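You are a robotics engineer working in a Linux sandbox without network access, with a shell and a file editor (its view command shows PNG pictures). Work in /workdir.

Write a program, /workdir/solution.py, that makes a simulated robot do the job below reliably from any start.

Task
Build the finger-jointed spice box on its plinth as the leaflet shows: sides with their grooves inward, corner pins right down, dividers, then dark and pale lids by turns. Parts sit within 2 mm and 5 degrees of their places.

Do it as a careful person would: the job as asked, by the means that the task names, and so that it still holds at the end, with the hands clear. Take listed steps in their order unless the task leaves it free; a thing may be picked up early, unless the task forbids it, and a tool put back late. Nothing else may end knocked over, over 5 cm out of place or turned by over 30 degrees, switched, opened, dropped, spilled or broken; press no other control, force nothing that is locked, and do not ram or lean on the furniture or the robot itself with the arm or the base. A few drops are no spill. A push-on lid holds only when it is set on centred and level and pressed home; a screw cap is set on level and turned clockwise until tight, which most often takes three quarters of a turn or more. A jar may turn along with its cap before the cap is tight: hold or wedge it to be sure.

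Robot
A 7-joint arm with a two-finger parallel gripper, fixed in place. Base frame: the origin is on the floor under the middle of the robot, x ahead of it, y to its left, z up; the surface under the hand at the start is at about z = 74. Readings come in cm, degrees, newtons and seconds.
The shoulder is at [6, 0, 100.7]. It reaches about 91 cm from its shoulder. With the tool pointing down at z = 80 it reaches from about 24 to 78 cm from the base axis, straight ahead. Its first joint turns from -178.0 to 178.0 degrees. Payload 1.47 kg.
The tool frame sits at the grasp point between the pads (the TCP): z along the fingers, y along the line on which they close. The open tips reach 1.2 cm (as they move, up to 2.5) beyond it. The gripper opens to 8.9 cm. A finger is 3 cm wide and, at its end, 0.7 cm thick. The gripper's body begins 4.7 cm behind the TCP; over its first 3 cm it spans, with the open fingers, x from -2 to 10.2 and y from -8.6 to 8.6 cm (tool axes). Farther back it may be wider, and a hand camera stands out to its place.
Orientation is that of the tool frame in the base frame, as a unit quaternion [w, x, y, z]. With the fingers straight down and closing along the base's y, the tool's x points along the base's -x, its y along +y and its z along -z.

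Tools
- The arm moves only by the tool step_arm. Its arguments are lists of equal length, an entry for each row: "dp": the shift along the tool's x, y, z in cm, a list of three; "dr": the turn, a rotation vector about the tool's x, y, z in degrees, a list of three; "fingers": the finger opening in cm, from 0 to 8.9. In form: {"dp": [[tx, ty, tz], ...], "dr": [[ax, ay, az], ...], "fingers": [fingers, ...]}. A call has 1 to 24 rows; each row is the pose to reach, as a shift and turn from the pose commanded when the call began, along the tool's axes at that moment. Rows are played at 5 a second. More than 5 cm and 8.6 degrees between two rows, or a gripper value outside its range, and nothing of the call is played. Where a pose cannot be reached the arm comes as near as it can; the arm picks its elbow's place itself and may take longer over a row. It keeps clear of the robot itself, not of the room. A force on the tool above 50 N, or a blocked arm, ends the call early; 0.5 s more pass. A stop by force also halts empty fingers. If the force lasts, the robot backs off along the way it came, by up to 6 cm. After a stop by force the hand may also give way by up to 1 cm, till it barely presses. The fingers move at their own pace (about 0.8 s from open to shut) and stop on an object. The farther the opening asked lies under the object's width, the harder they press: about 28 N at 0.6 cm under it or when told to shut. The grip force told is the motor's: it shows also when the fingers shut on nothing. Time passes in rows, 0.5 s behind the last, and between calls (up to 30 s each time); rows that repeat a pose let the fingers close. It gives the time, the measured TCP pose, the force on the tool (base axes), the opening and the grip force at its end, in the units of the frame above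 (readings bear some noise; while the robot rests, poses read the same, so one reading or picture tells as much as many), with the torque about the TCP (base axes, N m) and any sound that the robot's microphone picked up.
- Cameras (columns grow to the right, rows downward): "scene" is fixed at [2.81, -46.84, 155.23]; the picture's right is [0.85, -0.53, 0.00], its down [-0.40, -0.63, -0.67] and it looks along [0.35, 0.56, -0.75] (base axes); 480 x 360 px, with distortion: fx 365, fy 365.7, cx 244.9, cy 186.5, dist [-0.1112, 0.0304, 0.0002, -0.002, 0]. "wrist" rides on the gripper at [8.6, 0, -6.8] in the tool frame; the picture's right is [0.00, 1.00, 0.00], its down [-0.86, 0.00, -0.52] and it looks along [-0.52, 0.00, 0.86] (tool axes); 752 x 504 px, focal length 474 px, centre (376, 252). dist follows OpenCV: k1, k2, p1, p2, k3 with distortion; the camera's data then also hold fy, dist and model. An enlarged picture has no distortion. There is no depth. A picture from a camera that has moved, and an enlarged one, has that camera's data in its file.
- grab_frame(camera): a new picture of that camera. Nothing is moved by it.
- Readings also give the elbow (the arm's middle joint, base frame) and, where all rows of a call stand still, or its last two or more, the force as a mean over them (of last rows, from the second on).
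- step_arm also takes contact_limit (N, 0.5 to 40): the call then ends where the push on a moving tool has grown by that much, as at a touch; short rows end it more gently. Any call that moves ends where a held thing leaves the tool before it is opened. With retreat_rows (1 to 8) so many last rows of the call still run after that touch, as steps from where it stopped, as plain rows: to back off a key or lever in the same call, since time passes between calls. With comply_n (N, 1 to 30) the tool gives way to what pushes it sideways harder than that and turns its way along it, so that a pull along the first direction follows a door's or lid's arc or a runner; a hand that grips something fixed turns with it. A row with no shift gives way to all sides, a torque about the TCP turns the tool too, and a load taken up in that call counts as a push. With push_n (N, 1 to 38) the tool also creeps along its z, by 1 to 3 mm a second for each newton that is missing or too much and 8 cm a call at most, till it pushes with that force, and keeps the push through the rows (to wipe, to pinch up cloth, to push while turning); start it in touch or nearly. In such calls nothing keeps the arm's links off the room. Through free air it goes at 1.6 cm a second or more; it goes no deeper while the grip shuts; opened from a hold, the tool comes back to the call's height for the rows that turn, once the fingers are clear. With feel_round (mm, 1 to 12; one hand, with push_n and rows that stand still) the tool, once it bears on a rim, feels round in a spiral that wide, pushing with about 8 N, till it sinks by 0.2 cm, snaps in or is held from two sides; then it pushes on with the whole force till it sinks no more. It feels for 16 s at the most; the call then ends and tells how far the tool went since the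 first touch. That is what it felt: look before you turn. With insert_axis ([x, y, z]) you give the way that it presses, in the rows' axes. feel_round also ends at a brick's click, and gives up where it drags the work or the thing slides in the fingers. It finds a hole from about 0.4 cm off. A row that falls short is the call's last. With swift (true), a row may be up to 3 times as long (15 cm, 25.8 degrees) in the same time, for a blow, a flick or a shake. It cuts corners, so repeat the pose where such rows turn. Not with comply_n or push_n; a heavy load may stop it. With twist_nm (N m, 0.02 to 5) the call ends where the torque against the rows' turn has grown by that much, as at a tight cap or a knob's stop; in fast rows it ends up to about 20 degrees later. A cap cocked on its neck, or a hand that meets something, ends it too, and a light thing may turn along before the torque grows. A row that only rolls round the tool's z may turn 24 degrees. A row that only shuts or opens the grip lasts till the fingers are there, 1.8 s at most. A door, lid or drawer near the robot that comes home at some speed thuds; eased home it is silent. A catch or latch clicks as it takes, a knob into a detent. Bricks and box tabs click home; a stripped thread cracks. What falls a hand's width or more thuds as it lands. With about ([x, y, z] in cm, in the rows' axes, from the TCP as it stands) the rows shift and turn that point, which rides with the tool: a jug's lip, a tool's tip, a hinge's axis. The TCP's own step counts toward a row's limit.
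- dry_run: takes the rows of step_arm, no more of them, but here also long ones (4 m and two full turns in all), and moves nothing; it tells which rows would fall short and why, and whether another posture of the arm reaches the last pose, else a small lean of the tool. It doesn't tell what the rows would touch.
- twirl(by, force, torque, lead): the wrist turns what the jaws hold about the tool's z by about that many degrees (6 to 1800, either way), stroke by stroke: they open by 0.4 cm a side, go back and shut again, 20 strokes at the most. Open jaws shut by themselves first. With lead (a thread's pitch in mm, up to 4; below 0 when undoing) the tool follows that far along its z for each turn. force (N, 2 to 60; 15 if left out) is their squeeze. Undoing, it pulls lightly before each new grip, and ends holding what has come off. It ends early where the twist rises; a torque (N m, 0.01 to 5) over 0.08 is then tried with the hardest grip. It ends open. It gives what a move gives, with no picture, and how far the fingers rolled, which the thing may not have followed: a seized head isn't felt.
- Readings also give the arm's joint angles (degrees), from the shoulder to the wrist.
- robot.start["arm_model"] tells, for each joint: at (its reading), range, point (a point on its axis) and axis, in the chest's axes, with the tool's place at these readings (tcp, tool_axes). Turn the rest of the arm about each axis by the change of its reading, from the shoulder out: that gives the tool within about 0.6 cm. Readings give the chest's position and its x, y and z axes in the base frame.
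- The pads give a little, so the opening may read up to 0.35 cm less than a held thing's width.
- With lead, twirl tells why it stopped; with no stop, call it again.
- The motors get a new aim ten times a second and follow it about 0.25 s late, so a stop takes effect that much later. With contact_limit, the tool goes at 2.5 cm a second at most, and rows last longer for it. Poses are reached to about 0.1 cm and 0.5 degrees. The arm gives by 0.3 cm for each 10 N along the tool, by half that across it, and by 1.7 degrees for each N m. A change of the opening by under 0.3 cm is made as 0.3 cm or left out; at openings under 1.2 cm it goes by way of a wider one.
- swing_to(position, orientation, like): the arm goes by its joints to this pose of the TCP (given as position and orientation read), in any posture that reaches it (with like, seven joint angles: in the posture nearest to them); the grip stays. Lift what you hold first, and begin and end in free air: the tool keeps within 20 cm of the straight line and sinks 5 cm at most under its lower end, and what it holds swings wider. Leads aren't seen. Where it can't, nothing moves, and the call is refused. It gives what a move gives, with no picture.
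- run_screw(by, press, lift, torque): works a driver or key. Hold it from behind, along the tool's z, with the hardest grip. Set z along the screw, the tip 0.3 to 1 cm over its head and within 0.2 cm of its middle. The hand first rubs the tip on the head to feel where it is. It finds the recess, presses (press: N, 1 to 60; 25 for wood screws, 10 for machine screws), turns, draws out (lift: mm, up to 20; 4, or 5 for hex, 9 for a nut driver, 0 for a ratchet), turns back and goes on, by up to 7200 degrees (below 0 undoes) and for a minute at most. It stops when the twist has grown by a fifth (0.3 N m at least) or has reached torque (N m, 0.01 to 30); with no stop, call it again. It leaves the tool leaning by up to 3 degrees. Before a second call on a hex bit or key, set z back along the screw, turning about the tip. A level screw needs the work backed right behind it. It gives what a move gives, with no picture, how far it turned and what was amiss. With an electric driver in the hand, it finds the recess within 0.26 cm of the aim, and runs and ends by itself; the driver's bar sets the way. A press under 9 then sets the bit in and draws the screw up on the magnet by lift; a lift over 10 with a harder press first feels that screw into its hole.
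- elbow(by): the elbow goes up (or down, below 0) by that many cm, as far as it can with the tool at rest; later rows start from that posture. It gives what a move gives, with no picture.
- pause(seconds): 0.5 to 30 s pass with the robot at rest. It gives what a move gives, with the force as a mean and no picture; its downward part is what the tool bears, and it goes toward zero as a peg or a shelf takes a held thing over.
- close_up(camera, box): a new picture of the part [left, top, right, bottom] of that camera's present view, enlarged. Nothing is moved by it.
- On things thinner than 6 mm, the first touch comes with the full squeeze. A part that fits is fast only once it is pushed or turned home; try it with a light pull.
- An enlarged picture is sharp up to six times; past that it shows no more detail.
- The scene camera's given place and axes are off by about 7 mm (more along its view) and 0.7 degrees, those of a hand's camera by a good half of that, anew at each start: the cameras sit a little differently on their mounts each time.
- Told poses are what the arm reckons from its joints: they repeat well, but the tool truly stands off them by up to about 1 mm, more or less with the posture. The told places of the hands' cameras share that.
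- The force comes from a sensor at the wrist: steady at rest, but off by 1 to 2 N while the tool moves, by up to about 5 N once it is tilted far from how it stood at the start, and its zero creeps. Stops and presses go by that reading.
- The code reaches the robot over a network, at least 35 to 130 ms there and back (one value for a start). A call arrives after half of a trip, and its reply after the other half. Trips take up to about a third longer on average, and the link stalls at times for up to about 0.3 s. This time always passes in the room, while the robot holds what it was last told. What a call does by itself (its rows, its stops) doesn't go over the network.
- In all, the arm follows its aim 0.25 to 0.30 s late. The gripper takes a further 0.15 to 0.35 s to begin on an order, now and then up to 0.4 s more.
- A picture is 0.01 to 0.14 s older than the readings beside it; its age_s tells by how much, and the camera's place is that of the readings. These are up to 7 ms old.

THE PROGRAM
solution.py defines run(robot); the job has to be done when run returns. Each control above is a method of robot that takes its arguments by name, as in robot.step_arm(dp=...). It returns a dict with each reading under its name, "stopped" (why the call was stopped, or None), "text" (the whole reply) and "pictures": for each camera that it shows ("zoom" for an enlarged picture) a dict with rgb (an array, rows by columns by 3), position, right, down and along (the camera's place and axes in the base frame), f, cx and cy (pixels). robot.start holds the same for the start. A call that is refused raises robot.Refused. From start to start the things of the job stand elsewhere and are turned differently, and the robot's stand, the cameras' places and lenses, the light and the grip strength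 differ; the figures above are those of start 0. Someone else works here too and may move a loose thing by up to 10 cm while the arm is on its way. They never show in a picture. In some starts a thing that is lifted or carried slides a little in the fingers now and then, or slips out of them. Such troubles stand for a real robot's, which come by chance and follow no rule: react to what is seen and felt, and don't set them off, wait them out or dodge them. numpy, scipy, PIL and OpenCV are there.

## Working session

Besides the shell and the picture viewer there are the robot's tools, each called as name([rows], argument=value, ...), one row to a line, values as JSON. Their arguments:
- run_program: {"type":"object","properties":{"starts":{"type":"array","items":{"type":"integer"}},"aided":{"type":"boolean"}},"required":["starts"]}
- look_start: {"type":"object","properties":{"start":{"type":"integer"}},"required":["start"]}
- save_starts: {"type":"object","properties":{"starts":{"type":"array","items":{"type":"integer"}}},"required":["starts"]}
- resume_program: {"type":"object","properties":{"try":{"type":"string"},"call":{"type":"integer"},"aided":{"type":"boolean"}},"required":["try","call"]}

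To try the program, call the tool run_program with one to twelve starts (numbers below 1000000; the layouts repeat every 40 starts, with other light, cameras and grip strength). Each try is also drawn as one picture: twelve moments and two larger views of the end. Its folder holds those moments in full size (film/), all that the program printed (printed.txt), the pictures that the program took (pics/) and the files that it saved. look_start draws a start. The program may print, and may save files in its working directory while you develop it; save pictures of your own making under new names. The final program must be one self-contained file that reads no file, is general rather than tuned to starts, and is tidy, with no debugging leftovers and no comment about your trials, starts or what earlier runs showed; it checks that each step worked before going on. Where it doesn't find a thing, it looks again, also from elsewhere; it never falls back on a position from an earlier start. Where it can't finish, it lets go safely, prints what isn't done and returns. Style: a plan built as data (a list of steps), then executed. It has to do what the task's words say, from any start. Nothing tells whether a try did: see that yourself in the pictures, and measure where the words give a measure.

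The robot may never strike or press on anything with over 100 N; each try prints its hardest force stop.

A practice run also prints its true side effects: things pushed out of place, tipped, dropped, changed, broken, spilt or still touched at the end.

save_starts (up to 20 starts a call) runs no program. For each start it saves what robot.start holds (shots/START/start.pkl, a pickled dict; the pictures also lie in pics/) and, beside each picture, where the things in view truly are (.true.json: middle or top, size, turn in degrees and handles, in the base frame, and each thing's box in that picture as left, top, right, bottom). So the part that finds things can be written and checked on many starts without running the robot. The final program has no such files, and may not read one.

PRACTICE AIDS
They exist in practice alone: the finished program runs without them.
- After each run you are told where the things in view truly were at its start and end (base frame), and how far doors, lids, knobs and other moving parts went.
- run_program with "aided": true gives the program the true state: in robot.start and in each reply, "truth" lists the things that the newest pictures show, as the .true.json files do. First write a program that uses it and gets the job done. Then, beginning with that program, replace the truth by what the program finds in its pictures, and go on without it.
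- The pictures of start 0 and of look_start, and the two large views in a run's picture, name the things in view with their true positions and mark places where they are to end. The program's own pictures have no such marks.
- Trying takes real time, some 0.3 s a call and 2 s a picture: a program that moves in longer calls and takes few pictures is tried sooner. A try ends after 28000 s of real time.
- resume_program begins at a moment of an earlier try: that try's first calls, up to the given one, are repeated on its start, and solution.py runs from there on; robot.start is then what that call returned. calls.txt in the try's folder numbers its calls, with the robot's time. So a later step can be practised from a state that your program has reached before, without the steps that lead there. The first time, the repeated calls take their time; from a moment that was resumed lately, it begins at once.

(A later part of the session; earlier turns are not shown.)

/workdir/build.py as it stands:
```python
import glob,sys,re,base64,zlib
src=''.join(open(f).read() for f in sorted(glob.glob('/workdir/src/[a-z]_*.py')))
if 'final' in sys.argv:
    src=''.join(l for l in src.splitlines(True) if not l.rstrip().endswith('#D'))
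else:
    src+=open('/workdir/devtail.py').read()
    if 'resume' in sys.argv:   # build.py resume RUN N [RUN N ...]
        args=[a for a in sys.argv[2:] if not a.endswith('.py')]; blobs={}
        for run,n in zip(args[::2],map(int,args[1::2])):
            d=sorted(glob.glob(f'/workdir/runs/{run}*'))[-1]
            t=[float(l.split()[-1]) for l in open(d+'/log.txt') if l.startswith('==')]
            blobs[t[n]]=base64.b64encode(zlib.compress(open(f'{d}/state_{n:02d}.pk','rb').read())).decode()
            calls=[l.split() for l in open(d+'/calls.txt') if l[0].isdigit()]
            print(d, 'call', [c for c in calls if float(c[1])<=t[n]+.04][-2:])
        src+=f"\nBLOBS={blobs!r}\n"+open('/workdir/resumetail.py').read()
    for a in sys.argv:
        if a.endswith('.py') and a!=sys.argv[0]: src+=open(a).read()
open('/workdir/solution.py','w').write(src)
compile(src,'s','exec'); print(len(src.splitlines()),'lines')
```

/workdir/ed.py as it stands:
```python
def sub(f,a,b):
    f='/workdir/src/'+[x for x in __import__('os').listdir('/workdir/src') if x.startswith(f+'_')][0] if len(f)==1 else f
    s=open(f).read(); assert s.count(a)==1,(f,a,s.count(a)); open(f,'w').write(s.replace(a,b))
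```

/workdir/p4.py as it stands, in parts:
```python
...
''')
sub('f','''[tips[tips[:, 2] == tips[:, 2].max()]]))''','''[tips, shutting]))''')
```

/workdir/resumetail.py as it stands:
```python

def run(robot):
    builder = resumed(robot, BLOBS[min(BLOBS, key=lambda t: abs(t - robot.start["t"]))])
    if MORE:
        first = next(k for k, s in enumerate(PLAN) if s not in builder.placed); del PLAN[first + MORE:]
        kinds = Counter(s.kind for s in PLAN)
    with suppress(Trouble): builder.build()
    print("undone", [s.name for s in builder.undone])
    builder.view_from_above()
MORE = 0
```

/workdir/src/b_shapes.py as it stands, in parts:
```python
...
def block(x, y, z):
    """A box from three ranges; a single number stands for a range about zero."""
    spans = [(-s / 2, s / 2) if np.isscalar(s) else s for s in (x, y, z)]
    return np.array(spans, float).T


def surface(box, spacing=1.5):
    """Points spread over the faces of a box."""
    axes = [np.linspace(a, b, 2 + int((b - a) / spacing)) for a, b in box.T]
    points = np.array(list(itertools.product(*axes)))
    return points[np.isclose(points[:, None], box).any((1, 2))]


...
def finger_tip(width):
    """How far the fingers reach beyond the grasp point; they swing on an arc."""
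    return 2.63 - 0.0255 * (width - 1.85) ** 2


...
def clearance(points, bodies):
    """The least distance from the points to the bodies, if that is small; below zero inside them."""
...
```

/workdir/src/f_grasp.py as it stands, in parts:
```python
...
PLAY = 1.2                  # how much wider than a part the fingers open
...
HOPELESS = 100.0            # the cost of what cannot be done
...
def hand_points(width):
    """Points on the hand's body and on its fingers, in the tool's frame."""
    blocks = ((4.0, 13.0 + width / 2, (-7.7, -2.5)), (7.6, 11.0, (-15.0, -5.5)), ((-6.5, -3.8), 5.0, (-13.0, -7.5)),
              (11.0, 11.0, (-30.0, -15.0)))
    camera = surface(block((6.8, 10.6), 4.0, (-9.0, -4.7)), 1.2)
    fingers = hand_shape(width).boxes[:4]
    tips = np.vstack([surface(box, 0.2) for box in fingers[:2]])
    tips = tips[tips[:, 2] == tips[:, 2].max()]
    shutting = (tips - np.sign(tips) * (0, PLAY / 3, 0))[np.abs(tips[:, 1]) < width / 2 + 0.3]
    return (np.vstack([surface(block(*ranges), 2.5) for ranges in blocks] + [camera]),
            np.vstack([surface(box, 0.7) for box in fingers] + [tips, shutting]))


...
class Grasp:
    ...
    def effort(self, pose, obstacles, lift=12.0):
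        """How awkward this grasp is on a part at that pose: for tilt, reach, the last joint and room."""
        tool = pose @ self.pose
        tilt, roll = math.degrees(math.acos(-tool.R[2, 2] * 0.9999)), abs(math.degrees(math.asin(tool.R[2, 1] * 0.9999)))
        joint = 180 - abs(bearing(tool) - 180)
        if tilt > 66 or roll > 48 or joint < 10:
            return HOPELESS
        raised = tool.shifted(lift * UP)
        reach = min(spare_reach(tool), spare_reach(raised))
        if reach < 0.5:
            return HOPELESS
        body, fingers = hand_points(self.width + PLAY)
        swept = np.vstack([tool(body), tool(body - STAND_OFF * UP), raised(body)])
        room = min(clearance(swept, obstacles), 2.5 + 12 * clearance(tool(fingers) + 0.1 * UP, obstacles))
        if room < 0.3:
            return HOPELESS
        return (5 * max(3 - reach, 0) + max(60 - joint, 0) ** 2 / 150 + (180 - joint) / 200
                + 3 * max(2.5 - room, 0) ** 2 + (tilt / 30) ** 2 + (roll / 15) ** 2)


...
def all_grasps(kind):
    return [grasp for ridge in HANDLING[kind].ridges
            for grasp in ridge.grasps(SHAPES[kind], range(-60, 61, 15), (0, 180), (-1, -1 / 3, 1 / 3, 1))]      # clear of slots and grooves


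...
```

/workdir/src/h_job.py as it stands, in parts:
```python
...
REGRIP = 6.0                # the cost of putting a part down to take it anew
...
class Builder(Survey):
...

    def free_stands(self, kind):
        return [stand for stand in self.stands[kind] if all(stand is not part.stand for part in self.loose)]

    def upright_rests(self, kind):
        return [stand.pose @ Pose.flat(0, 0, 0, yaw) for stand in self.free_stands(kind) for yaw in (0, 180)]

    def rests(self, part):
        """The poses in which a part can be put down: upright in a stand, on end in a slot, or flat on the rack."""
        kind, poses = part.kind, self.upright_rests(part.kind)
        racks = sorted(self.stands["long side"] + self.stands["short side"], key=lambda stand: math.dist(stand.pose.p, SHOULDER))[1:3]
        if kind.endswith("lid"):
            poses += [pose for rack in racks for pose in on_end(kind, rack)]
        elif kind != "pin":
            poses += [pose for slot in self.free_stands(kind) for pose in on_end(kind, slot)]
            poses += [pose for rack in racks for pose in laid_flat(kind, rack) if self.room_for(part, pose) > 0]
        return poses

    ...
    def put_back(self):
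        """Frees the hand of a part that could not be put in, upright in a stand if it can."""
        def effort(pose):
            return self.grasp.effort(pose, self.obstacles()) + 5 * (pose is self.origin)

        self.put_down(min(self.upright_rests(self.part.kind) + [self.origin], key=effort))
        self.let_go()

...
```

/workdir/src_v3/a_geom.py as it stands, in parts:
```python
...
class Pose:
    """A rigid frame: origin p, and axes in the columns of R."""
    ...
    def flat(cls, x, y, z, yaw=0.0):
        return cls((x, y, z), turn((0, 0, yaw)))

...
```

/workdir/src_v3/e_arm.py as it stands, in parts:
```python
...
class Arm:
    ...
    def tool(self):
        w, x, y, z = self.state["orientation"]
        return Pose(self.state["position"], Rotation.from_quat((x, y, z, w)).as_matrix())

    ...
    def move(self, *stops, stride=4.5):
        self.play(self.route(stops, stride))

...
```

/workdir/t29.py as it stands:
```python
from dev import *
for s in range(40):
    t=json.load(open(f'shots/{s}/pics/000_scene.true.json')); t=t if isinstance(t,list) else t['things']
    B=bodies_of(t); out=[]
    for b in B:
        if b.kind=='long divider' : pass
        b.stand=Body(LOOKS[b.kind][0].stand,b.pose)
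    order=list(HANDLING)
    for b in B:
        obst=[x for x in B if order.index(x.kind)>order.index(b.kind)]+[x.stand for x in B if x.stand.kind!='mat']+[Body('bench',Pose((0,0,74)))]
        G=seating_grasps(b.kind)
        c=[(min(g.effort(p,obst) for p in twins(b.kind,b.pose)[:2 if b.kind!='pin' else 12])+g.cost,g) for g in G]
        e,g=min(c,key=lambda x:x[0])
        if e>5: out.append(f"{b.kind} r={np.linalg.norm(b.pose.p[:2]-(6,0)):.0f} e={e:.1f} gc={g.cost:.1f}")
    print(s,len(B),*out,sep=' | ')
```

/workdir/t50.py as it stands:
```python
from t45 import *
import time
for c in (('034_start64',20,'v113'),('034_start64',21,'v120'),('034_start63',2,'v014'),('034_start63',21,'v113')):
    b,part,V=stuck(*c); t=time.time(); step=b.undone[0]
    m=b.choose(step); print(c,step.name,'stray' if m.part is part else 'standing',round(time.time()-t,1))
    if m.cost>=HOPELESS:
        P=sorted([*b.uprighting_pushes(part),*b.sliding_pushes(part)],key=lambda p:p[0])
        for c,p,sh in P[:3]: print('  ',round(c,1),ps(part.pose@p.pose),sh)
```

```bash
cd /workdir && export OMP_NUM_THREADS=1 && cat > p5.py <<'EOF'
from ed import sub
sub('f','''    tips = tips[tips[:, 2] == tips[:, 2].max()]
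    shutting = (tips - np.sign(tips) * (0, PLAY / 3, 0))[np.abs(tips[:, 1]) < width / 2 + 0.3]
''','')
sub('f','''[tips, shutting]))''','''[tips[tips[:, 2] == tips[:, 2].max()]]))''')
sub('f','''        if room < 0.3:
''','''        shutting = [(x, side * (self.width + PLAY / 2) / 2, finger_tip(self.width) - 0.4) for x in (-1.4, 0, 1.4) for side in (-1, 1)]
        if room < 0.3 or clearance(tool(shutting), obstacles) < 0:
''')
sub('h','''    def free_stands(self, kind):
        return [stand for stand in self.stands[kind] if all(stand is not part.stand for part in self.loose)]

    def upright_rests(self, kind):
        return [stand.pose @ Pose.flat(0, 0, 0, yaw) for stand in self.free_stands(kind) for yaw in (0, 180)]
''','''    def free_stands(self, part):
        others, points = [other for other in self.loose if other is not part], surface(block(*part.shape.size), 0.4) + part.shape.middle
        return [stand for stand in self.stands[part.kind] if clearance(stand.pose(points), others) > 0.2]

    def upright_rests(self, part):
        return [stand.pose @ Pose.flat(0, 0, 0, yaw) for stand in self.free_stands(part) for yaw in (0, 180)]
''')
sub('h','self.upright_rests(part.kind)','self.upright_rests(part)')
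sub('h','self.upright_rests(self.part.kind)','self.upright_rests(self.part)')
sub('h','for slot in self.free_stands(kind)','for slot in self.free_stands(part)')
EOF
python3 p5.py; (timeout 550 python3 t29.py > o0.txt 2>&1 & timeout 550 python3 t50.py; wait); grep "e=" o0.txt
```

```text
  identify [(1.0, 0.54), (1.0, 0.54), (1.0, 0.54), (1.0, 0.54), (0.23, -0.05)]
choice 0.6 True [40.957 27.629 74.265] [  0.      0.    130.425] grasp [0.    0.    5.684] [  0. 180.   0.] 0.5 goal [0.  0.  0.5] [-0.  0. 90.]
('034_start64', 20, 'v113') cross divider 1 standing 53.3
  identify [(1.0, 0.62), (0.67, 0.55), (1.0, 0.62), (0.67, 0.54), (1.0, 0.61)]
choice 9.3 False [37.251 24.495 74.273] [  0.     -0.    130.392] grasp [-1.     0.     6.884] [  0. 180.   0.] 0.5 goal [40.988 27.618 74.318] [ -0.054  -0.068 130.666]
('034_start64', 21, 'v120') cross divider 2 standing 89.2
  identify [(0.97, 0.63), (0.97, 0.63), (0.97, 0.63), (0.97, 0.63), (0.31, 0.05)]
  level 0.9677818680772465 0.9672935182493965 0.10210671089700199
choice 100.4 True [46.61  38.472 76.366] [66.705 73.152 73.152] grasp [0.    0.    6.225] [  0. 180.   0.] 1.4 goal [ 0.   5.9 -0. ] [  0.  -0. 180.]
('034_start63', 2, 'v014') near long side stray 11.4
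   9.8 [50.899 24.658 78.858] [-121.283 -133.005    0.   ] [-0.506  5.477 -0.   ]
   9.8 [48.295 52.838 78.858] [-121.283 -133.005   -0.   ] [ 0.506 -5.477  0.   ]
   10.7 [50.899 24.658 78.858] [-121.283 -133.005    0.   ] [-0.644  6.97  -0.   ]
  identify [(0.93, 0.51), (0.22, 0.38), (0.93, 0.51), (0.93, 0.51), (0.17, -0.13)]
choice 57.2 False [ 27.57  -12.448  77.344] [-97.058  17.585 -72.133] grasp [ 1.559 -2.47   2.75 ] [-84.923 -35.176  35.176] 5.5 goal [ 24.173 -16.152  79.85 ] [ 79.37  -62.058  79.473]
('034_start63', 21, 'v113') cross divider 1 stray 30.2
2 | 16 | long divider r=77 e=6.0 gc=4.0
5 | 14 | long divider r=78 e=6.0 gc=4.0
11 | 16 | long divider r=79 e=6.0 gc=4.0
13 | 15 | long divider r=78 e=8.1 gc=5.0
16 | 16 | long divider r=79 e=11.3 gc=6.8
24 | 16 | long divider r=79 e=7.1 gc=4.0
28 | 16 | long divider r=79 e=8.0 gc=5.0
38 | 16 | pale lid r=82 e=5.8 gc=4.0
```

```bash
cd /workdir && cat > p6.py <<'EOF'
from ed import sub
sub('h','''        if direct.cost < (HOPELESS if part.stand else 2 * REGRIP):
            return direct
        return min(direct, self.detour(part, seating), key=lambda move: move.cost)

    def detour(self, part, seating):
        """The first move of the easiest way by rests to a grasp that can seat the part."""
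        rests, grasps = self.rests(part), all_grasps(part.kind)
''','''        rests = [] if direct.cost < (HOPELESS if part.stand else 2 * REGRIP) else self.rests(part)
        return min(direct, self.detour(part, rests, seating), key=lambda move: move.cost) if rests else direct

    def detour(self, part, rests, seating):
        """The first move of the easiest way by rests to a grasp that can seat the part."""
        grasps = all_grasps(part.kind)
''')
sub('h','if worst.min() >= HOPELESS or outside','if worst.min(initial=HOPELESS) >= HOPELESS or outside')
EOF
python3 p6.py && python3 build.py && cat summ.py
```

```text
1862 lines
import json,pickle,numpy as np
from PIL import Image
for s in range(40):
    d=pickle.load(open(f'shots/{s}/start.pkl','rb'))
    t=json.load(open(f'shots/{s}/pics/000_scene.true.json'))['things']
    print('==',s,d['position'],'cam',d['pictures']['scene']['position'],'chest',d['chest position'],d['joint angles'], d['pictures']['wrist']['f'], 'dist' in d['pictures']['wrist'])
    print('  ',' | '.join(f"{''.join(w[0] for w in x['name'].split())} {x['centre'][0]},{x['centre'][1]} y{x['yaw']:.0f}" for x in t))
sizes={}
for s in range(40):
    t=json.load(open(f'shots/{s}/pics/000_scene.true.json'))['things']
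    for x in t: sizes.setdefault((x['name'],tuple(x['size']),tuple(x['foot_top_z'])),[]).append(s)
for k,v in sorted(sizes.items()): print(k,sorted(set(v)))
for k in range(4):
    im=Image.new('RGB',(480*4,360*3))
    for i in range(10):
        d=pickle.load(open(f'shots/{k*10+i}/start.pkl','rb'))
        im.paste(Image.fromarray(d['pictures']['scene']['rgb']),((i%4)*480,(i//4)*360))
    im.save(f'pics/m{k}.png')
```

run_program(starts=[65,66,67,68,69,70,71,72,73,74,75,76])

```text
start 65: the program ran to its end; ended at 963 s after 554 calls; force stops 0; side effects: none; picture: runs/035_start65/film.png
truly, at the start (base frame, cm): long finger-jointed side middle [46.9, 36.7, 77.4], turned 80.0 degrees; short finger-jointed side middle [35.7, 38.8, 77.4], turned 80.0 degrees; long finger-jointed side middle [52.5, 35.7, 77.4], turned 80.0 degrees; short finger-jointed side middle [41.3, 37.7, 77.4], turned 80.0 degrees; long divider middle [57.9, 34.7, 76.7], turned -100.0 degrees; cross divider middle [32.9, -18.5, 77.1], turned -92.0 degrees; cross divider middle [37.7, -18.7, 77.1], turned -92.0 degrees; cross divider middle [42.5, -19.0, 77.1], turned -92.0 degrees; brass corner pin middle [31.6, -33.2, 78.8], turned -80.0 degrees; brass corner pin middle [36.4, -32.4, 78.8], turned -80.0 degrees; brass corner pin middle [32.5, -38.0, 78.8], turned -80.0 degrees; brass corner pin middle [37.2, -37.1, 78.8], turned -80.0 degrees; walnut bay lid middle [59.4, -17.0, 75.6], turned -81.0 degrees; pine bay lid middle [50.1, -20.4, 75.6], turned -93.0 degrees; walnut bay lid middle [47.6, -35.6, 75.6], turned -114.0 degrees; pine bay lid middle [62.0, -35.7, 75.6], turned 12.0 degrees
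truly, at the end (base frame, cm): long finger-jointed side middle [52.7, 5.3, 79.3], turned 90.0 degrees; short finger-jointed side middle [46.8, -6.2, 79.3], turned 0.0 degrees; long finger-jointed side middle [40.9, 5.3, 79.3], turned -90.0 degrees; short finger-jointed side middle [46.8, 16.8, 79.3], turned -180.0 degrees; cross divider middle [46.7, 5.3, 79.5], turned 0.0 degrees; cross divider middle [46.8, 10.8, 79.5], turned 0.0 degrees; cross divider middle [46.8, -0.2, 79.5], turned 0.0 degrees; brass corner pin middle [52.7, 16.8, 79.6], turned 11.0 degrees; brass corner pin middle [52.7, -6.1, 79.6], turned -19.0 degrees; brass corner pin middle [40.9, 16.8, 79.6], turned 12.0 degrees; brass corner pin middle [40.9, -6.1, 79.6], turned -19.0 degrees; walnut bay lid middle [46.8, 13.6, 83.3], turned 0.0 degrees; pine bay lid middle [46.8, -2.9, 83.3], turned -1.0 degrees; walnut bay lid middle [46.8, 2.6, 83.3], turned -1.0 degrees; pine bay lid middle [46.8, 8.0, 83.3], turned 0.0 degrees; walnut plinth middle [46.8, 5.3, 75.8], turned -90.0 degrees
cross divider 1: stopped in row 4: the arm was blocked (arm near the robot's body); the commanded pose is now the measured one
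the box is built

start 66: the program ran to its end; ended at 1236 s after 700 calls; force stops 0; side effects: none; picture: runs/035_start66/film.png
truly, at the start (base frame, cm): long finger-jointed side middle [42.6, 41.1, 77.4], turned 87.0 degrees; short finger-jointed side middle [31.2, 41.6, 77.4], turned 87.0 degrees; long finger-jointed side middle [48.3, 40.8, 77.4], turned 87.0 degrees; short finger-jointed side middle [36.9, 41.3, 77.4], turned 87.0 degrees; long divider middle [53.7, 40.5, 76.7], turned -93.0 degrees; cross divider middle [24.9, -14.6, 77.1], turned -91.0 degrees; cross divider middle [29.7, -14.7, 77.1], turned -91.0 degrees; cross divider middle [34.5, -14.8, 77.1], turned -91.0 degrees; brass corner pin middle [25.1, -28.3, 78.8], turned -100.0 degrees; brass corner pin middle [29.9, -29.2, 78.8], turned -100.0 degrees; brass corner pin middle [24.3, -33.1, 78.8], turned -100.0 degrees; brass corner pin middle [29.0, -33.9, 78.8], turned -100.0 degrees; walnut bay lid middle [61.8, -20.0, 75.6], turned 46.0 degrees; pine bay lid middle [46.8, -14.5, 75.6], turned -123.0 degrees; walnut bay lid middle [39.9, -32.1, 75.6], turned -135.0 degrees; pine bay lid middle [53.6, -33.3, 75.6], turned -140.0 degrees
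truly, at the end (base frame, cm): long finger-jointed side middle [47.8, 10.2, 79.3], turned 90.0 degrees; short finger-jointed side middle [41.9, -1.2, 79.3], turned 0.0 degrees; long finger-jointed side middle [35.9, 10.3, 79.3], turned -90.0 degrees; short finger-jointed side middle [41.8, 21.7, 79.3], turned 180.0 degrees; cross divider middle [41.8, 10.3, 79.5], turned 0.0 degrees; cross divider middle [41.8, 4.7, 79.5], turned 0.0 degrees; brass corner pin middle [47.7, 21.7, 79.7], turned -9.0 degrees; brass corner pin middle [47.8, -1.2, 79.7], turned -56.0 degrees; brass corner pin middle [35.9, 21.7, 79.7], turned -6.0 degrees; brass corner pin middle [35.9, -1.2, 79.7], turned -58.0 degrees; walnut bay lid middle [41.8, 7.5, 83.3], turned 0.0 degrees; pine bay lid middle [41.8, 13.0, 83.3], turned 0.0 degrees; walnut bay lid middle [41.8, 18.5, 83.3], turned -1.0 degrees; pine bay lid middle [41.9, 2.0, 83.3], turned -180.0 degrees; walnut plinth middle [41.8, 10.3, 75.8], turned -90.0 degrees; small slotted board middle [29.6, -14.7, 74.9], turned -91.0 degrees
corner pin 3: the pin does not go in
corner pin 4: stopped in row 4: the held thing left the tool; the commanded pose is now the measured one
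the box is built

start 67: the program ran to its end; ended at 2071 s after 946 calls; force stops 0; side effects: none; picture: runs/035_start67/film.png
truly, at the start (base frame, cm): long finger-jointed side middle [45.6, 53.1, 77.4], turned 91.0 degrees; short finger-jointed side middle [34.2, 53.0, 77.4], turned 91.0 degrees; long finger-jointed side middle [51.3, 53.2, 77.4], turned 91.0 degrees; short finger-jointed side middle [39.9, 53.1, 77.4], turned 91.0 degrees; long divider middle [56.8, 53.3, 76.7], turned -89.0 degrees; cross divider middle [35.0, -3.6, 77.1], turned -93.0 degrees; cross divider middle [39.8, -3.9, 77.1], turned -93.0 degrees; cross divider middle [44.6, -4.1, 77.1], turned -93.0 degrees; brass corner pin middle [43.9, -16.0, 78.8], turned -102.0 degrees; brass corner pin middle [48.6, -17.0, 78.8], turned -102.0 degrees; brass corner pin middle [42.9, -20.7, 78.8], turned -102.0 degrees; brass corner pin middle [47.6, -21.7, 78.8], turned -102.0 degrees; walnut bay lid middle [64.1, -5.0, 75.6], turned -90.0 degrees; pine bay lid middle [52.8, -3.5, 75.6], turned -77.0 degrees; walnut bay lid middle [58.8, -21.5, 75.6], turned -83.0 degrees; pine bay lid middle [84.0, -12.9, 75.6], turned -129.0 degrees
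truly, at the end (base frame, cm): long finger-jointed side middle [57.7, 20.3, 79.3], turned 90.0 degrees; short finger-jointed side middle [51.8, 31.7, 79.3], turned -180.0 degrees; long finger-jointed side middle [45.9, 20.3, 79.3], turned -90.0 degrees; short finger-jointed side middle [51.9, 8.8, 79.3], turned 0.0 degrees; cross divider middle [44.5, 0.1, 77.7], turned -157.0 degrees; cross divider middle [39.6, -2.2, 77.2], turned -106.0 degrees; cross divider middle [49.5, -3.9, 76.7], turned -98.0 degrees; brass corner pin middle [46.0, 8.8, 79.6], turned -76.0 degrees; walnut bay lid middle [64.1, -5.0, 75.6], turned -90.0 degrees; pine bay lid middle [53.7, -3.6, 75.6], turned -85.0 degrees; walnut bay lid middle [58.8, -21.5, 75.6], turned -83.0 degrees; pine bay lid middle [84.0, -12.9, 75.6], turned -129.0 degrees; small slotted board middle [39.7, -2.2, 74.9], turned -106.0 degrees; drilled pin block middle [45.7, -18.8, 75.8], turned -102.0 degrees; walnut plinth middle [51.8, 20.3, 75.8], turned -90.0 degrees; leaflet middle [76.6, 24.5, 87.3], turned -92.0 degrees
cross divider 1: stopped in row 5: the held thing left the tool; the commanded pose is now the measured one
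cross divider 1: stopped in row 5: the held thing left the tool; the commanded pose is now the measured one
cross divider 1: the fingers missed the cross divider
cross divider 1: the fingers missed the cross divider
cross divider 1: the cross divider does not go into its stand
cross divider 1: the cross divider does not go into its stand
cross divider 1: the cross divider does not go into its stand
cross divider 1: the cross divider does not go into its stand
cross divider 1: stopped in row 5: the held thing left the tool; the commanded pose is now the measured one
cross divider 1: the cross divider does not go into its stand
cross divider 1: the cross divider does not go into its stand
cross divider 1: given up
not done: cross divider 1, cross divider 2, cross divider 3, dark lid on bay 1, pale lid on bay 2, dark lid on bay 3, pale lid on bay 4

start 68: the program ran to its end; ended at 1184 s after 633 calls; force stops 0; side effects: none; picture: runs/035_start68/film.png
truly, at the start (base frame, cm): long finger-jointed side middle [53.0, 51.6, 77.4], turned 96.0 degrees; short finger-jointed side middle [41.6, 50.4, 77.4], turned 96.0 degrees; long finger-jointed side middle [58.6, 52.2, 77.4], turned 96.0 degrees; short finger-jointed side middle [47.3, 51.0, 77.4], turned 96.0 degrees; long divider middle [64.1, 52.8, 76.7], turned -84.0 degrees; cross divider middle [41.5, -7.5, 77.1], turned -68.0 degrees; cross divider middle [46.0, -5.7, 77.1], turned -68.0 degrees; cross divider middle [50.4, -3.9, 77.1], turned -68.0 degrees; brass corner pin middle [41.9, -18.1, 78.8], turned -105.0 degrees; brass corner pin middle [46.5, -19.4, 78.8], turned -105.0 degrees; brass corner pin middle [40.7, -22.8, 78.8], turned -105.0 degrees; brass corner pin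 middle [45.3, -24.0, 78.8], turned -105.0 degrees; walnut bay lid middle [76.0, -6.1, 75.6], turned -127.0 degrees; pine bay lid middle [62.9, -8.6, 75.6], turned -73.0 degrees; walnut bay lid middle [61.2, -19.9, 75.6], turned 9.0 degrees; pine bay lid middle [78.1, -17.8, 75.6], turned 11.0 degrees
truly, at the end (base frame, cm): long finger-jointed side middle [62.8, 20.2, 79.3], turned 90.0 degrees; short finger-jointed side middle [56.9, 8.8, 79.3], turned 0.0 degrees; long finger-jointed side middle [50.9, 20.2, 79.3], turned -90.0 degrees; short finger-jointed side middle [56.8, 31.7, 79.3], turned 180.0 degrees; cross divider middle [56.8, 20.2, 79.6], turned 0.0 degrees; cross divider middle [56.8, 25.8, 79.5], turned 0.0 degrees; brass corner pin middle [62.7, 31.7, 79.6], turned -47.0 degrees; brass corner pin middle [62.8, 8.8, 79.7], turned -79.0 degrees; brass corner pin middle [51.0, 8.8, 79.6], turned -79.0 degrees; brass corner pin middle [50.9, 31.7, 79.6], turned -49.0 degrees; walnut bay lid middle [56.8, 17.4, 83.3], turned -180.0 degrees; pine bay lid middle [56.9, 23.0, 83.3], turned 0.0 degrees; walnut bay lid middle [56.9, 28.5, 83.3], turned -1.0 degrees; pine bay lid middle [56.8, 12.1, 83.3], turned 0.0 degrees; walnut plinth middle [56.8, 20.3, 75.8], turned -90.0 degrees; small slotted board middle [45.9, -5.7, 74.9], turned -68.0 degrees
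pale lid on bay 2: the pale lid is not where it was seen
the box is built

start 69: the program ran to its end; ended at 5351 s after 2325 calls; force stops 0; side effects: none; picture: runs/035_start69/film.png
truly, at the start (base frame, cm): long finger-jointed side middle [6.6, 59.8, 77.4], turned 141.0 degrees; short finger-jointed side middle [-0.6, 51.0, 77.4], turned 141.0 degrees; long finger-jointed side middle [10.2, 64.3, 77.4], turned 141.0 degrees; short finger-jointed side middle [3.0, 55.4, 77.4], turned 141.0 degrees; long divider middle [13.6, 68.6, 76.7], turned -39.0 degrees; cross divider middle [40.5, 9.2, 77.1], turned -46.0 degrees; cross divider middle [44.0, 12.5, 77.1], turned -46.0 degrees; cross divider middle [47.4, 15.9, 77.1], turned -46.0 degrees; brass corner pin middle [48.0, 0.1, 78.8], turned -33.0 degrees; brass corner pin middle [50.6, 4.1, 78.8], turned -33.0 degrees; brass corner pin middle [52.0, -2.5, 78.8], turned -33.0 degrees; brass corner pin middle [54.6, 1.5, 78.8], turned -33.0 degrees; walnut bay lid middle [71.1, 34.9, 75.6], turned -126.0 degrees; pine bay lid middle [55.5, 26.8, 75.6], turned -20.0 degrees; walnut bay lid middle [65.6, 16.3, 75.6], turned -37.0 degrees; pine bay lid middle [80.6, 23.3, 75.6], turned -39.0 degrees
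truly, at the end (base frame, cm): long finger-jointed side middle [37.1, 44.6, 79.3], turned 135.0 degrees; short finger-jointed side middle [41.1, 32.3, 79.3], turned 45.0 degrees; long finger-jointed side middle [28.7, 36.2, 79.3], turned -45.0 degrees; short finger-jointed side middle [24.8, 48.5, 79.3], turned -135.0 degrees; cross divider middle [32.9, 40.3, 79.6], turned 45.0 degrees; cross divider middle [29.1, 44.3, 79.5], turned 45.0 degrees; cross divider middle [36.8, 36.4, 79.5], turned 45.0 degrees; brass corner pin middle [20.6, 44.3, 79.6], turned 41.0 degrees; brass corner pin middle [45.2, 36.4, 79.6], turned 12.0 degrees; brass corner pin middle [36.9, 28.1, 79.6], turned 12.0 degrees; brass corner pin middle [29.0, 52.6, 79.6], turned 41.0 degrees; walnut bay lid middle [34.8, 38.4, 83.3], turned -135.0 degrees; pine bay lid middle [31.0, 42.3, 83.3], turned 45.0 degrees; walnut bay lid middle [27.0, 46.2, 83.3], turned 45.0 degrees; pine bay lid middle [38.7, 34.5, 83.3], turned 45.0 degrees; walnut plinth middle [32.9, 40.3, 75.8], turned -45.0 degrees
near long side: stopped in row 6: the held thing left the tool; the commanded pose is now the measured one
near long side: the side met something on its way down
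near long side: no long side is to be seen
near long side: no long side is to be seen
near long side: the long side is not where it was seen
near long side: the near long side stands off its place
cross divider 2: stopped in row 6: the held thing left the tool; the commanded pose is now the measured one
dark lid on bay 3: stopped in row 6: the held thing left the tool; the commanded pose is now the measured one
the box is built

start 70: the program ran to its end; ended at 1149 s after 635 calls; force stops 0; side effects: none; picture: runs/035_start70/film.png
truly, at the start (base frame, cm): long finger-jointed side middle [45.4, 41.1, 77.4], turned 83.0 degrees; short finger-jointed side middle [34.1, 42.4, 77.4], turned 83.0 degrees; long finger-jointed side middle [51.0, 40.4, 77.4], turned 83.0 degrees; short finger-jointed side middle [39.7, 41.7, 77.4], turned 83.0 degrees; long divider middle [56.5, 39.8, 76.7], turned -97.0 degrees; cross divider middle [31.5, -13.5, 77.1], turned -103.0 degrees; cross divider middle [36.2, -14.6, 77.1], turned -103.0 degrees; cross divider middle [40.9, -15.7, 77.1], turned -103.0 degrees; brass corner pin middle [32.7, -26.5, 78.8], turned -90.0 degrees; brass corner pin middle [37.5, -26.5, 78.8], turned -90.0 degrees; brass corner pin middle [32.6, -31.3, 78.8], turned -90.0 degrees; brass corner pin middle [37.4, -31.3, 78.8], turned -90.0 degrees; walnut bay lid middle [60.1, -17.1, 75.6], turned -102.0 degrees; pine bay lid middle [50.5, -13.5, 75.6], turned -98.0 degrees; walnut bay lid middle [49.3, -30.1, 75.6], turned -88.0 degrees; pine bay lid middle [63.5, -31.9, 75.6], turned -63.0 degrees
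truly, at the end (base frame, cm): long finger-jointed side middle [52.8, 10.2, 79.3], turned 90.0 degrees; short finger-jointed side middle [46.8, -1.2, 79.3], turned 0.0 degrees; long finger-jointed side middle [40.9, 10.3, 79.3], turned -90.0 degrees; short finger-jointed side middle [46.8, 21.7, 79.3], turned 180.0 degrees; cross divider middle [46.8, 10.2, 79.5], turned -1.0 degrees; cross divider middle [46.8, 15.7, 79.5], turned -1.0 degrees; cross divider middle [46.8, 4.8, 79.6], turned -1.0 degrees; brass corner pin middle [40.9, -1.2, 79.7], turned -57.0 degrees; brass corner pin middle [40.9, 21.8, 79.7], turned -27.0 degrees; brass corner pin middle [52.7, 21.7, 79.7], turned -4.0 degrees; brass corner pin middle [52.7, -1.2, 79.7], turned -57.0 degrees; walnut bay lid middle [46.9, 7.5, 83.3], turned -2.0 degrees; pine bay lid middle [46.8, 1.9, 83.3], turned 0.0 degrees; walnut bay lid middle [46.8, 18.5, 83.3], turned 0.0 degrees; pine bay lid middle [46.8, 13.0, 83.3], turned -1.0 degrees; walnut plinth middle [46.8, 10.3, 75.8], turned -90.0 degrees
long divider: stopped in row 5: the held thing left the tool; the commanded pose is now the measured one
pale lid on bay 4: the pale lid is not where it was seen
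the box is built

start 71: the program ran to its end; ended at 982 s after 565 calls; force stops 0; side effects: none; picture: runs/035_start71/film.png
truly, at the start (base frame, cm): long finger-jointed side middle [44.6, 30.3, 77.4], turned 88.0 degrees; short finger-jointed side middle [33.2, 30.7, 77.4], turned 88.0 degrees; long finger-jointed side middle [50.3, 30.1, 77.4], turned 88.0 degrees; short finger-jointed side middle [38.9, 30.5, 77.4], turned 88.0 degrees; long divider middle [55.8, 29.9, 76.7], turned -92.0 degrees; cross divider middle [33.4, -25.0, 77.1], turned -87.0 degrees; cross divider middle [38.2, -24.8, 77.1], turned -87.0 degrees; cross divider middle [43.0, -24.6, 77.1], turned -87.0 degrees; brass corner pin middle [33.4, -39.7, 78.8], turned -90.0 degrees; brass corner pin middle [38.2, -39.7, 78.8], turned -90.0 degrees; brass corner pin middle [33.4, -44.5, 78.8], turned -90.0 degrees; brass corner pin middle [38.2, -44.5, 78.8], turned -90.0 degrees; walnut bay lid middle [64.3, -23.8, 75.6], turned -106.0 degrees; pine bay lid middle [49.8, -22.2, 75.6], turned -90.0 degrees; walnut bay lid middle [52.7, -38.6, 75.6], turned -139.0 degrees; pine bay lid middle [73.7, -34.1, 75.6], turned -88.0 degrees
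truly, at the end (base frame, cm): long finger-jointed side middle [52.8, 0.3, 79.3], turned 90.0 degrees; short finger-jointed side middle [46.9, -11.2, 79.3], turned 0.0 degrees; long finger-jointed side middle [40.9, 0.3, 79.3], turned -90.0 degrees; short finger-jointed side middle [46.8, 11.7, 79.3], turned 180.0 degrees; cross divider middle [46.8, 0.3, 79.6], turned 0.0 degrees; cross divider middle [46.8, -5.2, 79.5], turned 0.0 degrees; brass corner pin middle [52.7, 11.8, 79.6], turned -32.0 degrees; brass corner pin middle [52.7, -11.2, 79.6], turned -32.0 degrees; brass corner pin middle [40.9, 11.7, 79.6], turned -1.0 degrees; brass corner pin middle [41.0, -11.2, 79.6], turned -61.0 degrees; walnut bay lid middle [46.8, 8.5, 83.3], turned -1.0 degrees; pine bay lid middle [46.9, 3.1, 83.3], turned 0.0 degrees; walnut bay lid middle [46.8, -2.4, 83.3], turned -180.0 degrees; pine bay lid middle [46.9, -8.0, 83.3], turned 0.0 degrees; walnut plinth middle [46.8, 0.3, 75.8], turned -90.0 degrees; small slotted board middle [38.2, -24.8, 74.9], turned -87.0 degrees
the box is built

start 72: the program ran to its end; ended at 1999 s after 957 calls; force stops 0; side effects: none; picture: runs/035_start72/film.png
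truly, at the start (base frame, cm): long finger-jointed side middle [48.8, 49.1, 77.4], turned 92.0 degrees; short finger-jointed side middle [37.4, 48.6, 77.4], turned 92.0 degrees; long finger-jointed side middle [54.5, 49.3, 77.4], turned 92.0 degrees; short finger-jointed side middle [43.1, 48.8, 77.4], turned 92.0 degrees; long divider middle [60.0, 49.5, 76.7], turned -88.0 degrees; cross divider middle [34.3, -7.5, 77.1], turned -92.0 degrees; cross divider middle [39.1, -7.7, 77.1], turned -92.0 degrees; cross divider middle [43.9, -7.8, 77.1], turned -92.0 degrees; brass corner pin middle [40.4, -22.9, 78.8], turned -108.0 degrees; brass corner pin middle [45.0, -24.4, 78.8], turned -108.0 degrees; brass corner pin middle [38.9, -27.5, 78.8], turned -108.0 degrees; brass corner pin middle [43.5, -29.0, 78.8], turned -108.0 degrees; walnut bay lid middle [63.8, -13.5, 75.6], turned -108.0 degrees; pine bay lid middle [52.2, -12.7, 75.6], turned 113.0 degrees; walnut bay lid middle [54.1, -27.5, 75.6], turned -122.0 degrees; pine bay lid middle [71.4, -29.5, 75.6], turned -106.0 degrees
truly, at the end (base frame, cm): long finger-jointed side middle [57.8, 15.3, 79.3], turned 90.0 degrees; short finger-jointed side middle [51.9, 3.8, 79.3], turned 0.0 degrees; long finger-jointed side middle [45.8, 16.3, 79.3], turned -90.0 degrees; short finger-jointed side middle [51.8, 27.4, 79.3], turned 175.0 degrees; long divider middle [60.0, 49.5, 76.7], turned -88.0 degrees; cross divider middle [34.3, -7.5, 77.1], turned -92.0 degrees; cross divider middle [39.1, -7.7, 77.1], turned -92.0 degrees; cross divider middle [43.9, -7.8, 77.1], turned -92.0 degrees; walnut bay lid middle [63.8, -13.5, 75.6], turned -108.0 degrees; pine bay lid middle [52.2, -12.7, 75.6],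 turned 113.0 degrees; pine bay lid middle [71.4, -29.5, 75.6], turned -106.0 degrees; walnut plinth middle [51.8, 15.3, 75.8], turned -90.0 degrees; small slotted board middle [39.1, -7.7, 74.9], turned -92.0 degrees; leaflet middle [80.1, 24.0, 87.3], turned -80.0 degrees; slotted board middle [48.6, 49.1, 74.9], turned -88.0 degrees
right short side: stopped in row 6: the held thing left the tool; the commanded pose is now the measured one
right short side: the near long side stands off its place
near long side: the near long side stands off its place
left short side: the near long side stands off its place
near long side: the near long side stands off its place
near long side: the near long side stands off its place
near long side: the near long side stands off its place
near long side: the near long side stands off its place
near long side: the near long side stands off its place
near long side: the near long side stands off its place
left short side: the near long side stands off its place
near long side: the near long side stands off its place
near long side: the near long side stands off its place
near long side: given up
not done: near long side, left short side, corner pin 1, corner pin 2, corner pin 3, corner pin 4, long divider, cross divider 1, cross divider 2, cross divider 3, dark lid on bay 1, pale lid on bay 2, dark lid on bay 3, pale lid on bay 4

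start 73: the program ran to its end; ended at 959 s after 568 calls; force stops 0; side effects: none; picture: runs/035_start73/film.png
truly, at the start (base frame, cm): long finger-jointed side middle [49.3, 47.4, 77.4], turned 82.0 degrees; short finger-jointed side middle [38.0, 48.9, 77.4], turned 82.0 degrees; long finger-jointed side middle [55.0, 46.7, 77.4], turned 82.0 degrees; short finger-jointed side middle [43.7, 48.2, 77.4], turned 82.0 degrees; long divider middle [60.4, 45.9, 76.7], turned -98.0 degrees; cross divider middle [35.3, -9.5, 77.1], turned -88.0 degrees; cross divider middle [40.1, -9.3, 77.1], turned -88.0 degrees; cross divider middle [44.9, -9.2, 77.1], turned -88.0 degrees; brass corner pin middle [39.3, -21.8, 78.8], turned -91.0 degrees; brass corner pin middle [44.1, -21.9, 78.8], turned -91.0 degrees; brass corner pin middle [39.2, -26.6, 78.8], turned -91.0 degrees; brass corner pin middle [44.0, -26.7, 78.8], turned -91.0 degrees; walnut bay lid middle [71.3, -14.4, 75.6], turned -2.0 degrees; pine bay lid middle [59.5, -10.5, 75.6], turned -108.0 degrees; walnut bay lid middle [54.6, -25.4, 75.6], turned -104.0 degrees; pine bay lid middle [67.2, -25.1, 75.6], turned 10.0 degrees
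truly, at the end (base frame, cm): long finger-jointed side middle [57.8, 15.4, 79.3], turned 90.0 degrees; short finger-jointed side middle [51.8, 3.8, 79.3], turned 0.0 degrees; long finger-jointed side middle [45.9, 15.3, 79.3], turned -90.0 degrees; short finger-jointed side middle [51.8, 26.8, 79.3], turned -180.0 degrees; cross divider middle [51.8, 15.3, 79.6], turned 0.0 degrees; cross divider middle [51.8, 9.8, 79.5], turned 0.0 degrees; brass corner pin middle [57.7, 26.8, 79.7], turned -30.0 degrees; brass corner pin middle [45.9, 26.7, 79.7], turned -27.0 degrees; brass corner pin middle [57.8, 3.9, 79.7], turned -57.0 degrees; brass corner pin middle [45.9, 3.9, 79.7], turned -56.0 degrees; walnut bay lid middle [51.9, 12.6, 83.3], turned 0.0 degrees; pine bay lid middle [51.8, 7.1, 83.3], turned 0.0 degrees; walnut bay lid middle [51.8, 23.5, 83.3], turned 0.0 degrees; pine bay lid middle [51.8, 18.1, 83.3], turned 0.0 degrees; walnut plinth middle [51.8, 15.3, 75.8], turned -90.0 degrees; small slotted board middle [40.1, -9.3, 74.9], turned -88.0 degrees
the box is built

start 74: the program ran to its end; ended at 1056 s after 586 calls; force stops 0; side effects: none; picture: runs/035_start74/film.png
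truly, at the start (base frame, cm): long finger-jointed side middle [43.8, 41.4, 77.4], turned 86.0 degrees; short finger-jointed side middle [32.4, 42.2, 77.4], turned 86.0 degrees; long finger-jointed side middle [49.5, 41.0, 77.4], turned 86.0 degrees; short finger-jointed side middle [38.1, 41.8, 77.4], turned 86.0 degrees; long divider middle [55.0, 40.7, 76.7], turned -94.0 degrees; cross divider middle [33.8, -14.0, 77.1], turned -93.0 degrees; cross divider middle [38.6, -14.2, 77.1], turned -93.0 degrees; cross divider middle [43.4, -14.5, 77.1], turned -93.0 degrees; brass corner pin middle [33.0, -25.5, 78.8], turned -83.0 degrees; brass corner pin middle [37.8, -24.9, 78.8], turned -83.0 degrees; brass corner pin middle [33.7, -30.3, 78.8], turned -83.0 degrees; brass corner pin middle [38.4, -29.7, 78.8], turned -83.0 degrees; walnut bay lid middle [67.3, -17.6, 75.6], turned -9.0 degrees; pine bay lid middle [53.4, -15.0, 75.6], turned -84.0 degrees; walnut bay lid middle [51.1, -31.9, 75.6], turned -41.0 degrees; pine bay lid middle [71.9, -29.9, 75.6], turned 24.0 degrees
truly, at the end (base frame, cm): long finger-jointed side middle [52.8, 10.3, 79.3], turned 90.0 degrees; short finger-jointed side middle [46.8, -1.2, 79.3], turned 0.0 degrees; long finger-jointed side middle [40.9, 10.2, 79.3], turned -90.0 degrees; short finger-jointed side middle [46.8, 21.7, 79.3], turned 180.0 degrees; cross divider middle [46.7, 10.2, 79.5], turned 0.0 degrees; cross divider middle [46.8, 15.8, 79.6], turned 0.0 degrees; cross divider middle [46.8, 4.8, 79.6], turned 0.0 degrees; brass corner pin middle [52.7, -1.2, 79.6], turned -56.0 degrees; brass corner pin middle [40.9, 21.7, 79.7], turned -26.0 degrees; brass corner pin middle [52.7, 21.7, 79.6], turned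 9.0 degrees; brass corner pin middle [40.9, -1.2, 79.7], turned -56.0 degrees; walnut bay lid middle [46.8, 7.5, 83.3], turned -1.0 degrees; pine bay lid middle [46.8, 13.0, 83.3], turned 0.0 degrees; walnut bay lid middle [46.8, 18.5, 83.3], turned 0.0 degrees; pine bay lid middle [46.8, 2.0, 83.3], turned 0.0 degrees; walnut plinth middle [46.8, 10.3, 75.8], turned -90.0 degrees
the box is built

start 75: the program ran to its end; ended at 1035 s after 592 calls; force stops 0; side effects: none; picture: runs/035_start75/film.png
truly, at the start (base frame, cm): long finger-jointed side middle [43.1, 42.9, 77.4], turned 86.0 degrees; short finger-jointed side middle [31.7, 43.7, 77.4], turned 86.0 degrees; long finger-jointed side middle [48.8, 42.6, 77.4], turned 86.0 degrees; short finger-jointed side middle [37.4, 43.3, 77.4], turned 86.0 degrees; long divider middle [54.2, 42.2, 76.7], turned -94.0 degrees; cross divider middle [33.1, -15.4, 77.1], turned -89.0 degrees; cross divider middle [37.9, -15.2, 77.1], turned -89.0 degrees; cross divider middle [42.7, -15.1, 77.1], turned -89.0 degrees; brass corner pin middle [30.6, -26.2, 78.8], turned -103.0 degrees; brass corner pin middle [35.3, -27.2, 78.8], turned -103.0 degrees; walnut bay lid middle [58.4, -14.5, 75.6], turned 91.0 degrees; pine bay lid middle [49.9, -16.9, 75.6], turned -89.0 degrees; walnut bay lid middle [45.8, -30.1, 75.6], turned 155.0 degrees; pine bay lid middle [67.5, -28.9, 75.6], turned -117.0 degrees; small slotted board middle [37.9, -15.2, 74.9], turned -89.0 degrees; drilled pin block middle [32.4, -29.0, 75.8], turned -103.0 degrees
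truly, at the end (base frame, cm): long finger-jointed side middle [52.7, 10.4, 79.3], turned 90.0 degrees; short finger-jointed side middle [46.8, -1.2, 79.3], turned 0.0 degrees; long finger-jointed side middle [40.9, 10.3, 79.3], turned -90.0 degrees; short finger-jointed side middle [46.7, 21.8, 79.3], turned -180.0 degrees; cross divider middle [46.8, 10.3, 79.5], turned 0.0 degrees; cross divider middle [46.8, 15.8, 79.5], turned 0.0 degrees; cross divider middle [46.8, 4.8, 79.5], turned 0.0 degrees; brass corner pin middle [52.7, -1.1, 79.7], turned -41.0 degrees; brass corner pin middle [40.9, -1.1, 79.6], turned -77.0 degrees; brass corner pin middle [40.9, 21.7, 79.6], turned -11.0 degrees; brass corner pin middle [52.7, 21.8, 79.7], turned -11.0 degrees; walnut bay lid middle [46.8, 7.6, 83.3], turned -1.0 degrees; pine bay lid middle [46.8, 13.1, 83.3], turned 0.0 degrees; walnut bay lid middle [46.8, 18.6, 83.3], turned -179.0 degrees; pine bay lid middle [46.8, 2.0, 83.3], turned 1.0 degrees; walnut plinth middle [46.8, 10.3, 75.8], turned -90.0 degrees
pale lid on bay 2: the pale lid is not where it was seen
the box is built

start 76: the program ran to its end; ended at 1006 s after 562 calls; force stops 0; side effects: none; picture: runs/035_start76/film.png
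truly, at the start (base frame, cm): long finger-jointed side middle [42.8, 47.9, 77.4], turned 87.0 degrees; short finger-jointed side middle [31.4, 48.6, 77.4], turned 87.0 degrees; long finger-jointed side middle [48.5, 47.5, 77.4], turned 87.0 degrees; short finger-jointed side middle [37.1, 48.2, 77.4], turned 87.0 degrees; long divider middle [54.0, 47.2, 76.7], turned -93.0 degrees; cross divider middle [28.9, -9.4, 77.1], turned -84.0 degrees; cross divider middle [33.7, -8.9, 77.1], turned -84.0 degrees; cross divider middle [38.4, -8.4, 77.1], turned -84.0 degrees; brass corner pin middle [24.1, -21.5, 78.8], turned -85.0 degrees; brass corner pin middle [28.9, -21.1, 78.8], turned -85.0 degrees; brass corner pin middle [24.5, -26.3, 78.8], turned -85.0 degrees; brass corner pin middle [29.3, -25.9, 78.8], turned -85.0 degrees; walnut bay lid middle [70.1, -11.8, 75.6], turned -97.0 degrees; pine bay lid middle [50.2, -8.8, 75.6], turned -96.0 degrees; walnut bay lid middle [47.7, -23.7, 75.6], turned -123.0 degrees; pine bay lid middle [68.2, -30.7, 75.6], turned -164.0 degrees
truly, at the end (base frame, cm): long finger-jointed side middle [47.7, 15.2, 79.3], turned 90.0 degrees; short finger-jointed side middle [41.8, 26.7, 79.3], turned 180.0 degrees; long finger-jointed side middle [35.9, 15.2, 79.3], turned -90.0 degrees; short finger-jointed side middle [41.7, 3.7, 79.3], turned 0.0 degrees; cross divider middle [41.7, 15.2, 79.5], turned 0.0 degrees; cross divider middle [41.7, 9.7, 79.5], turned 0.0 degrees; brass corner pin middle [47.7, 26.6, 79.7], turned 3.0 degrees; brass corner pin middle [47.7, 3.7, 79.7], turned -56.0 degrees; brass corner pin middle [35.9, 26.7, 79.6], turned 4.0 degrees; brass corner pin middle [35.9, 3.7, 79.6], turned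 -27.0 degrees; walnut bay lid middle [41.8, 23.5, 83.3], turned -1.0 degrees; pine bay lid middle [41.8, 18.0, 83.3], turned -1.0 degrees; walnut bay lid middle [41.8, 12.5, 83.3], turned 0.0 degrees; pine bay lid middle [41.7, 6.9, 83.3], turned -180.0 degrees; walnut plinth middle [41.8, 15.3, 75.8], turned -90.0 degrees; small slotted board middle [33.4, -8.9, 74.9], turned -84.0 degrees
the box is built
```

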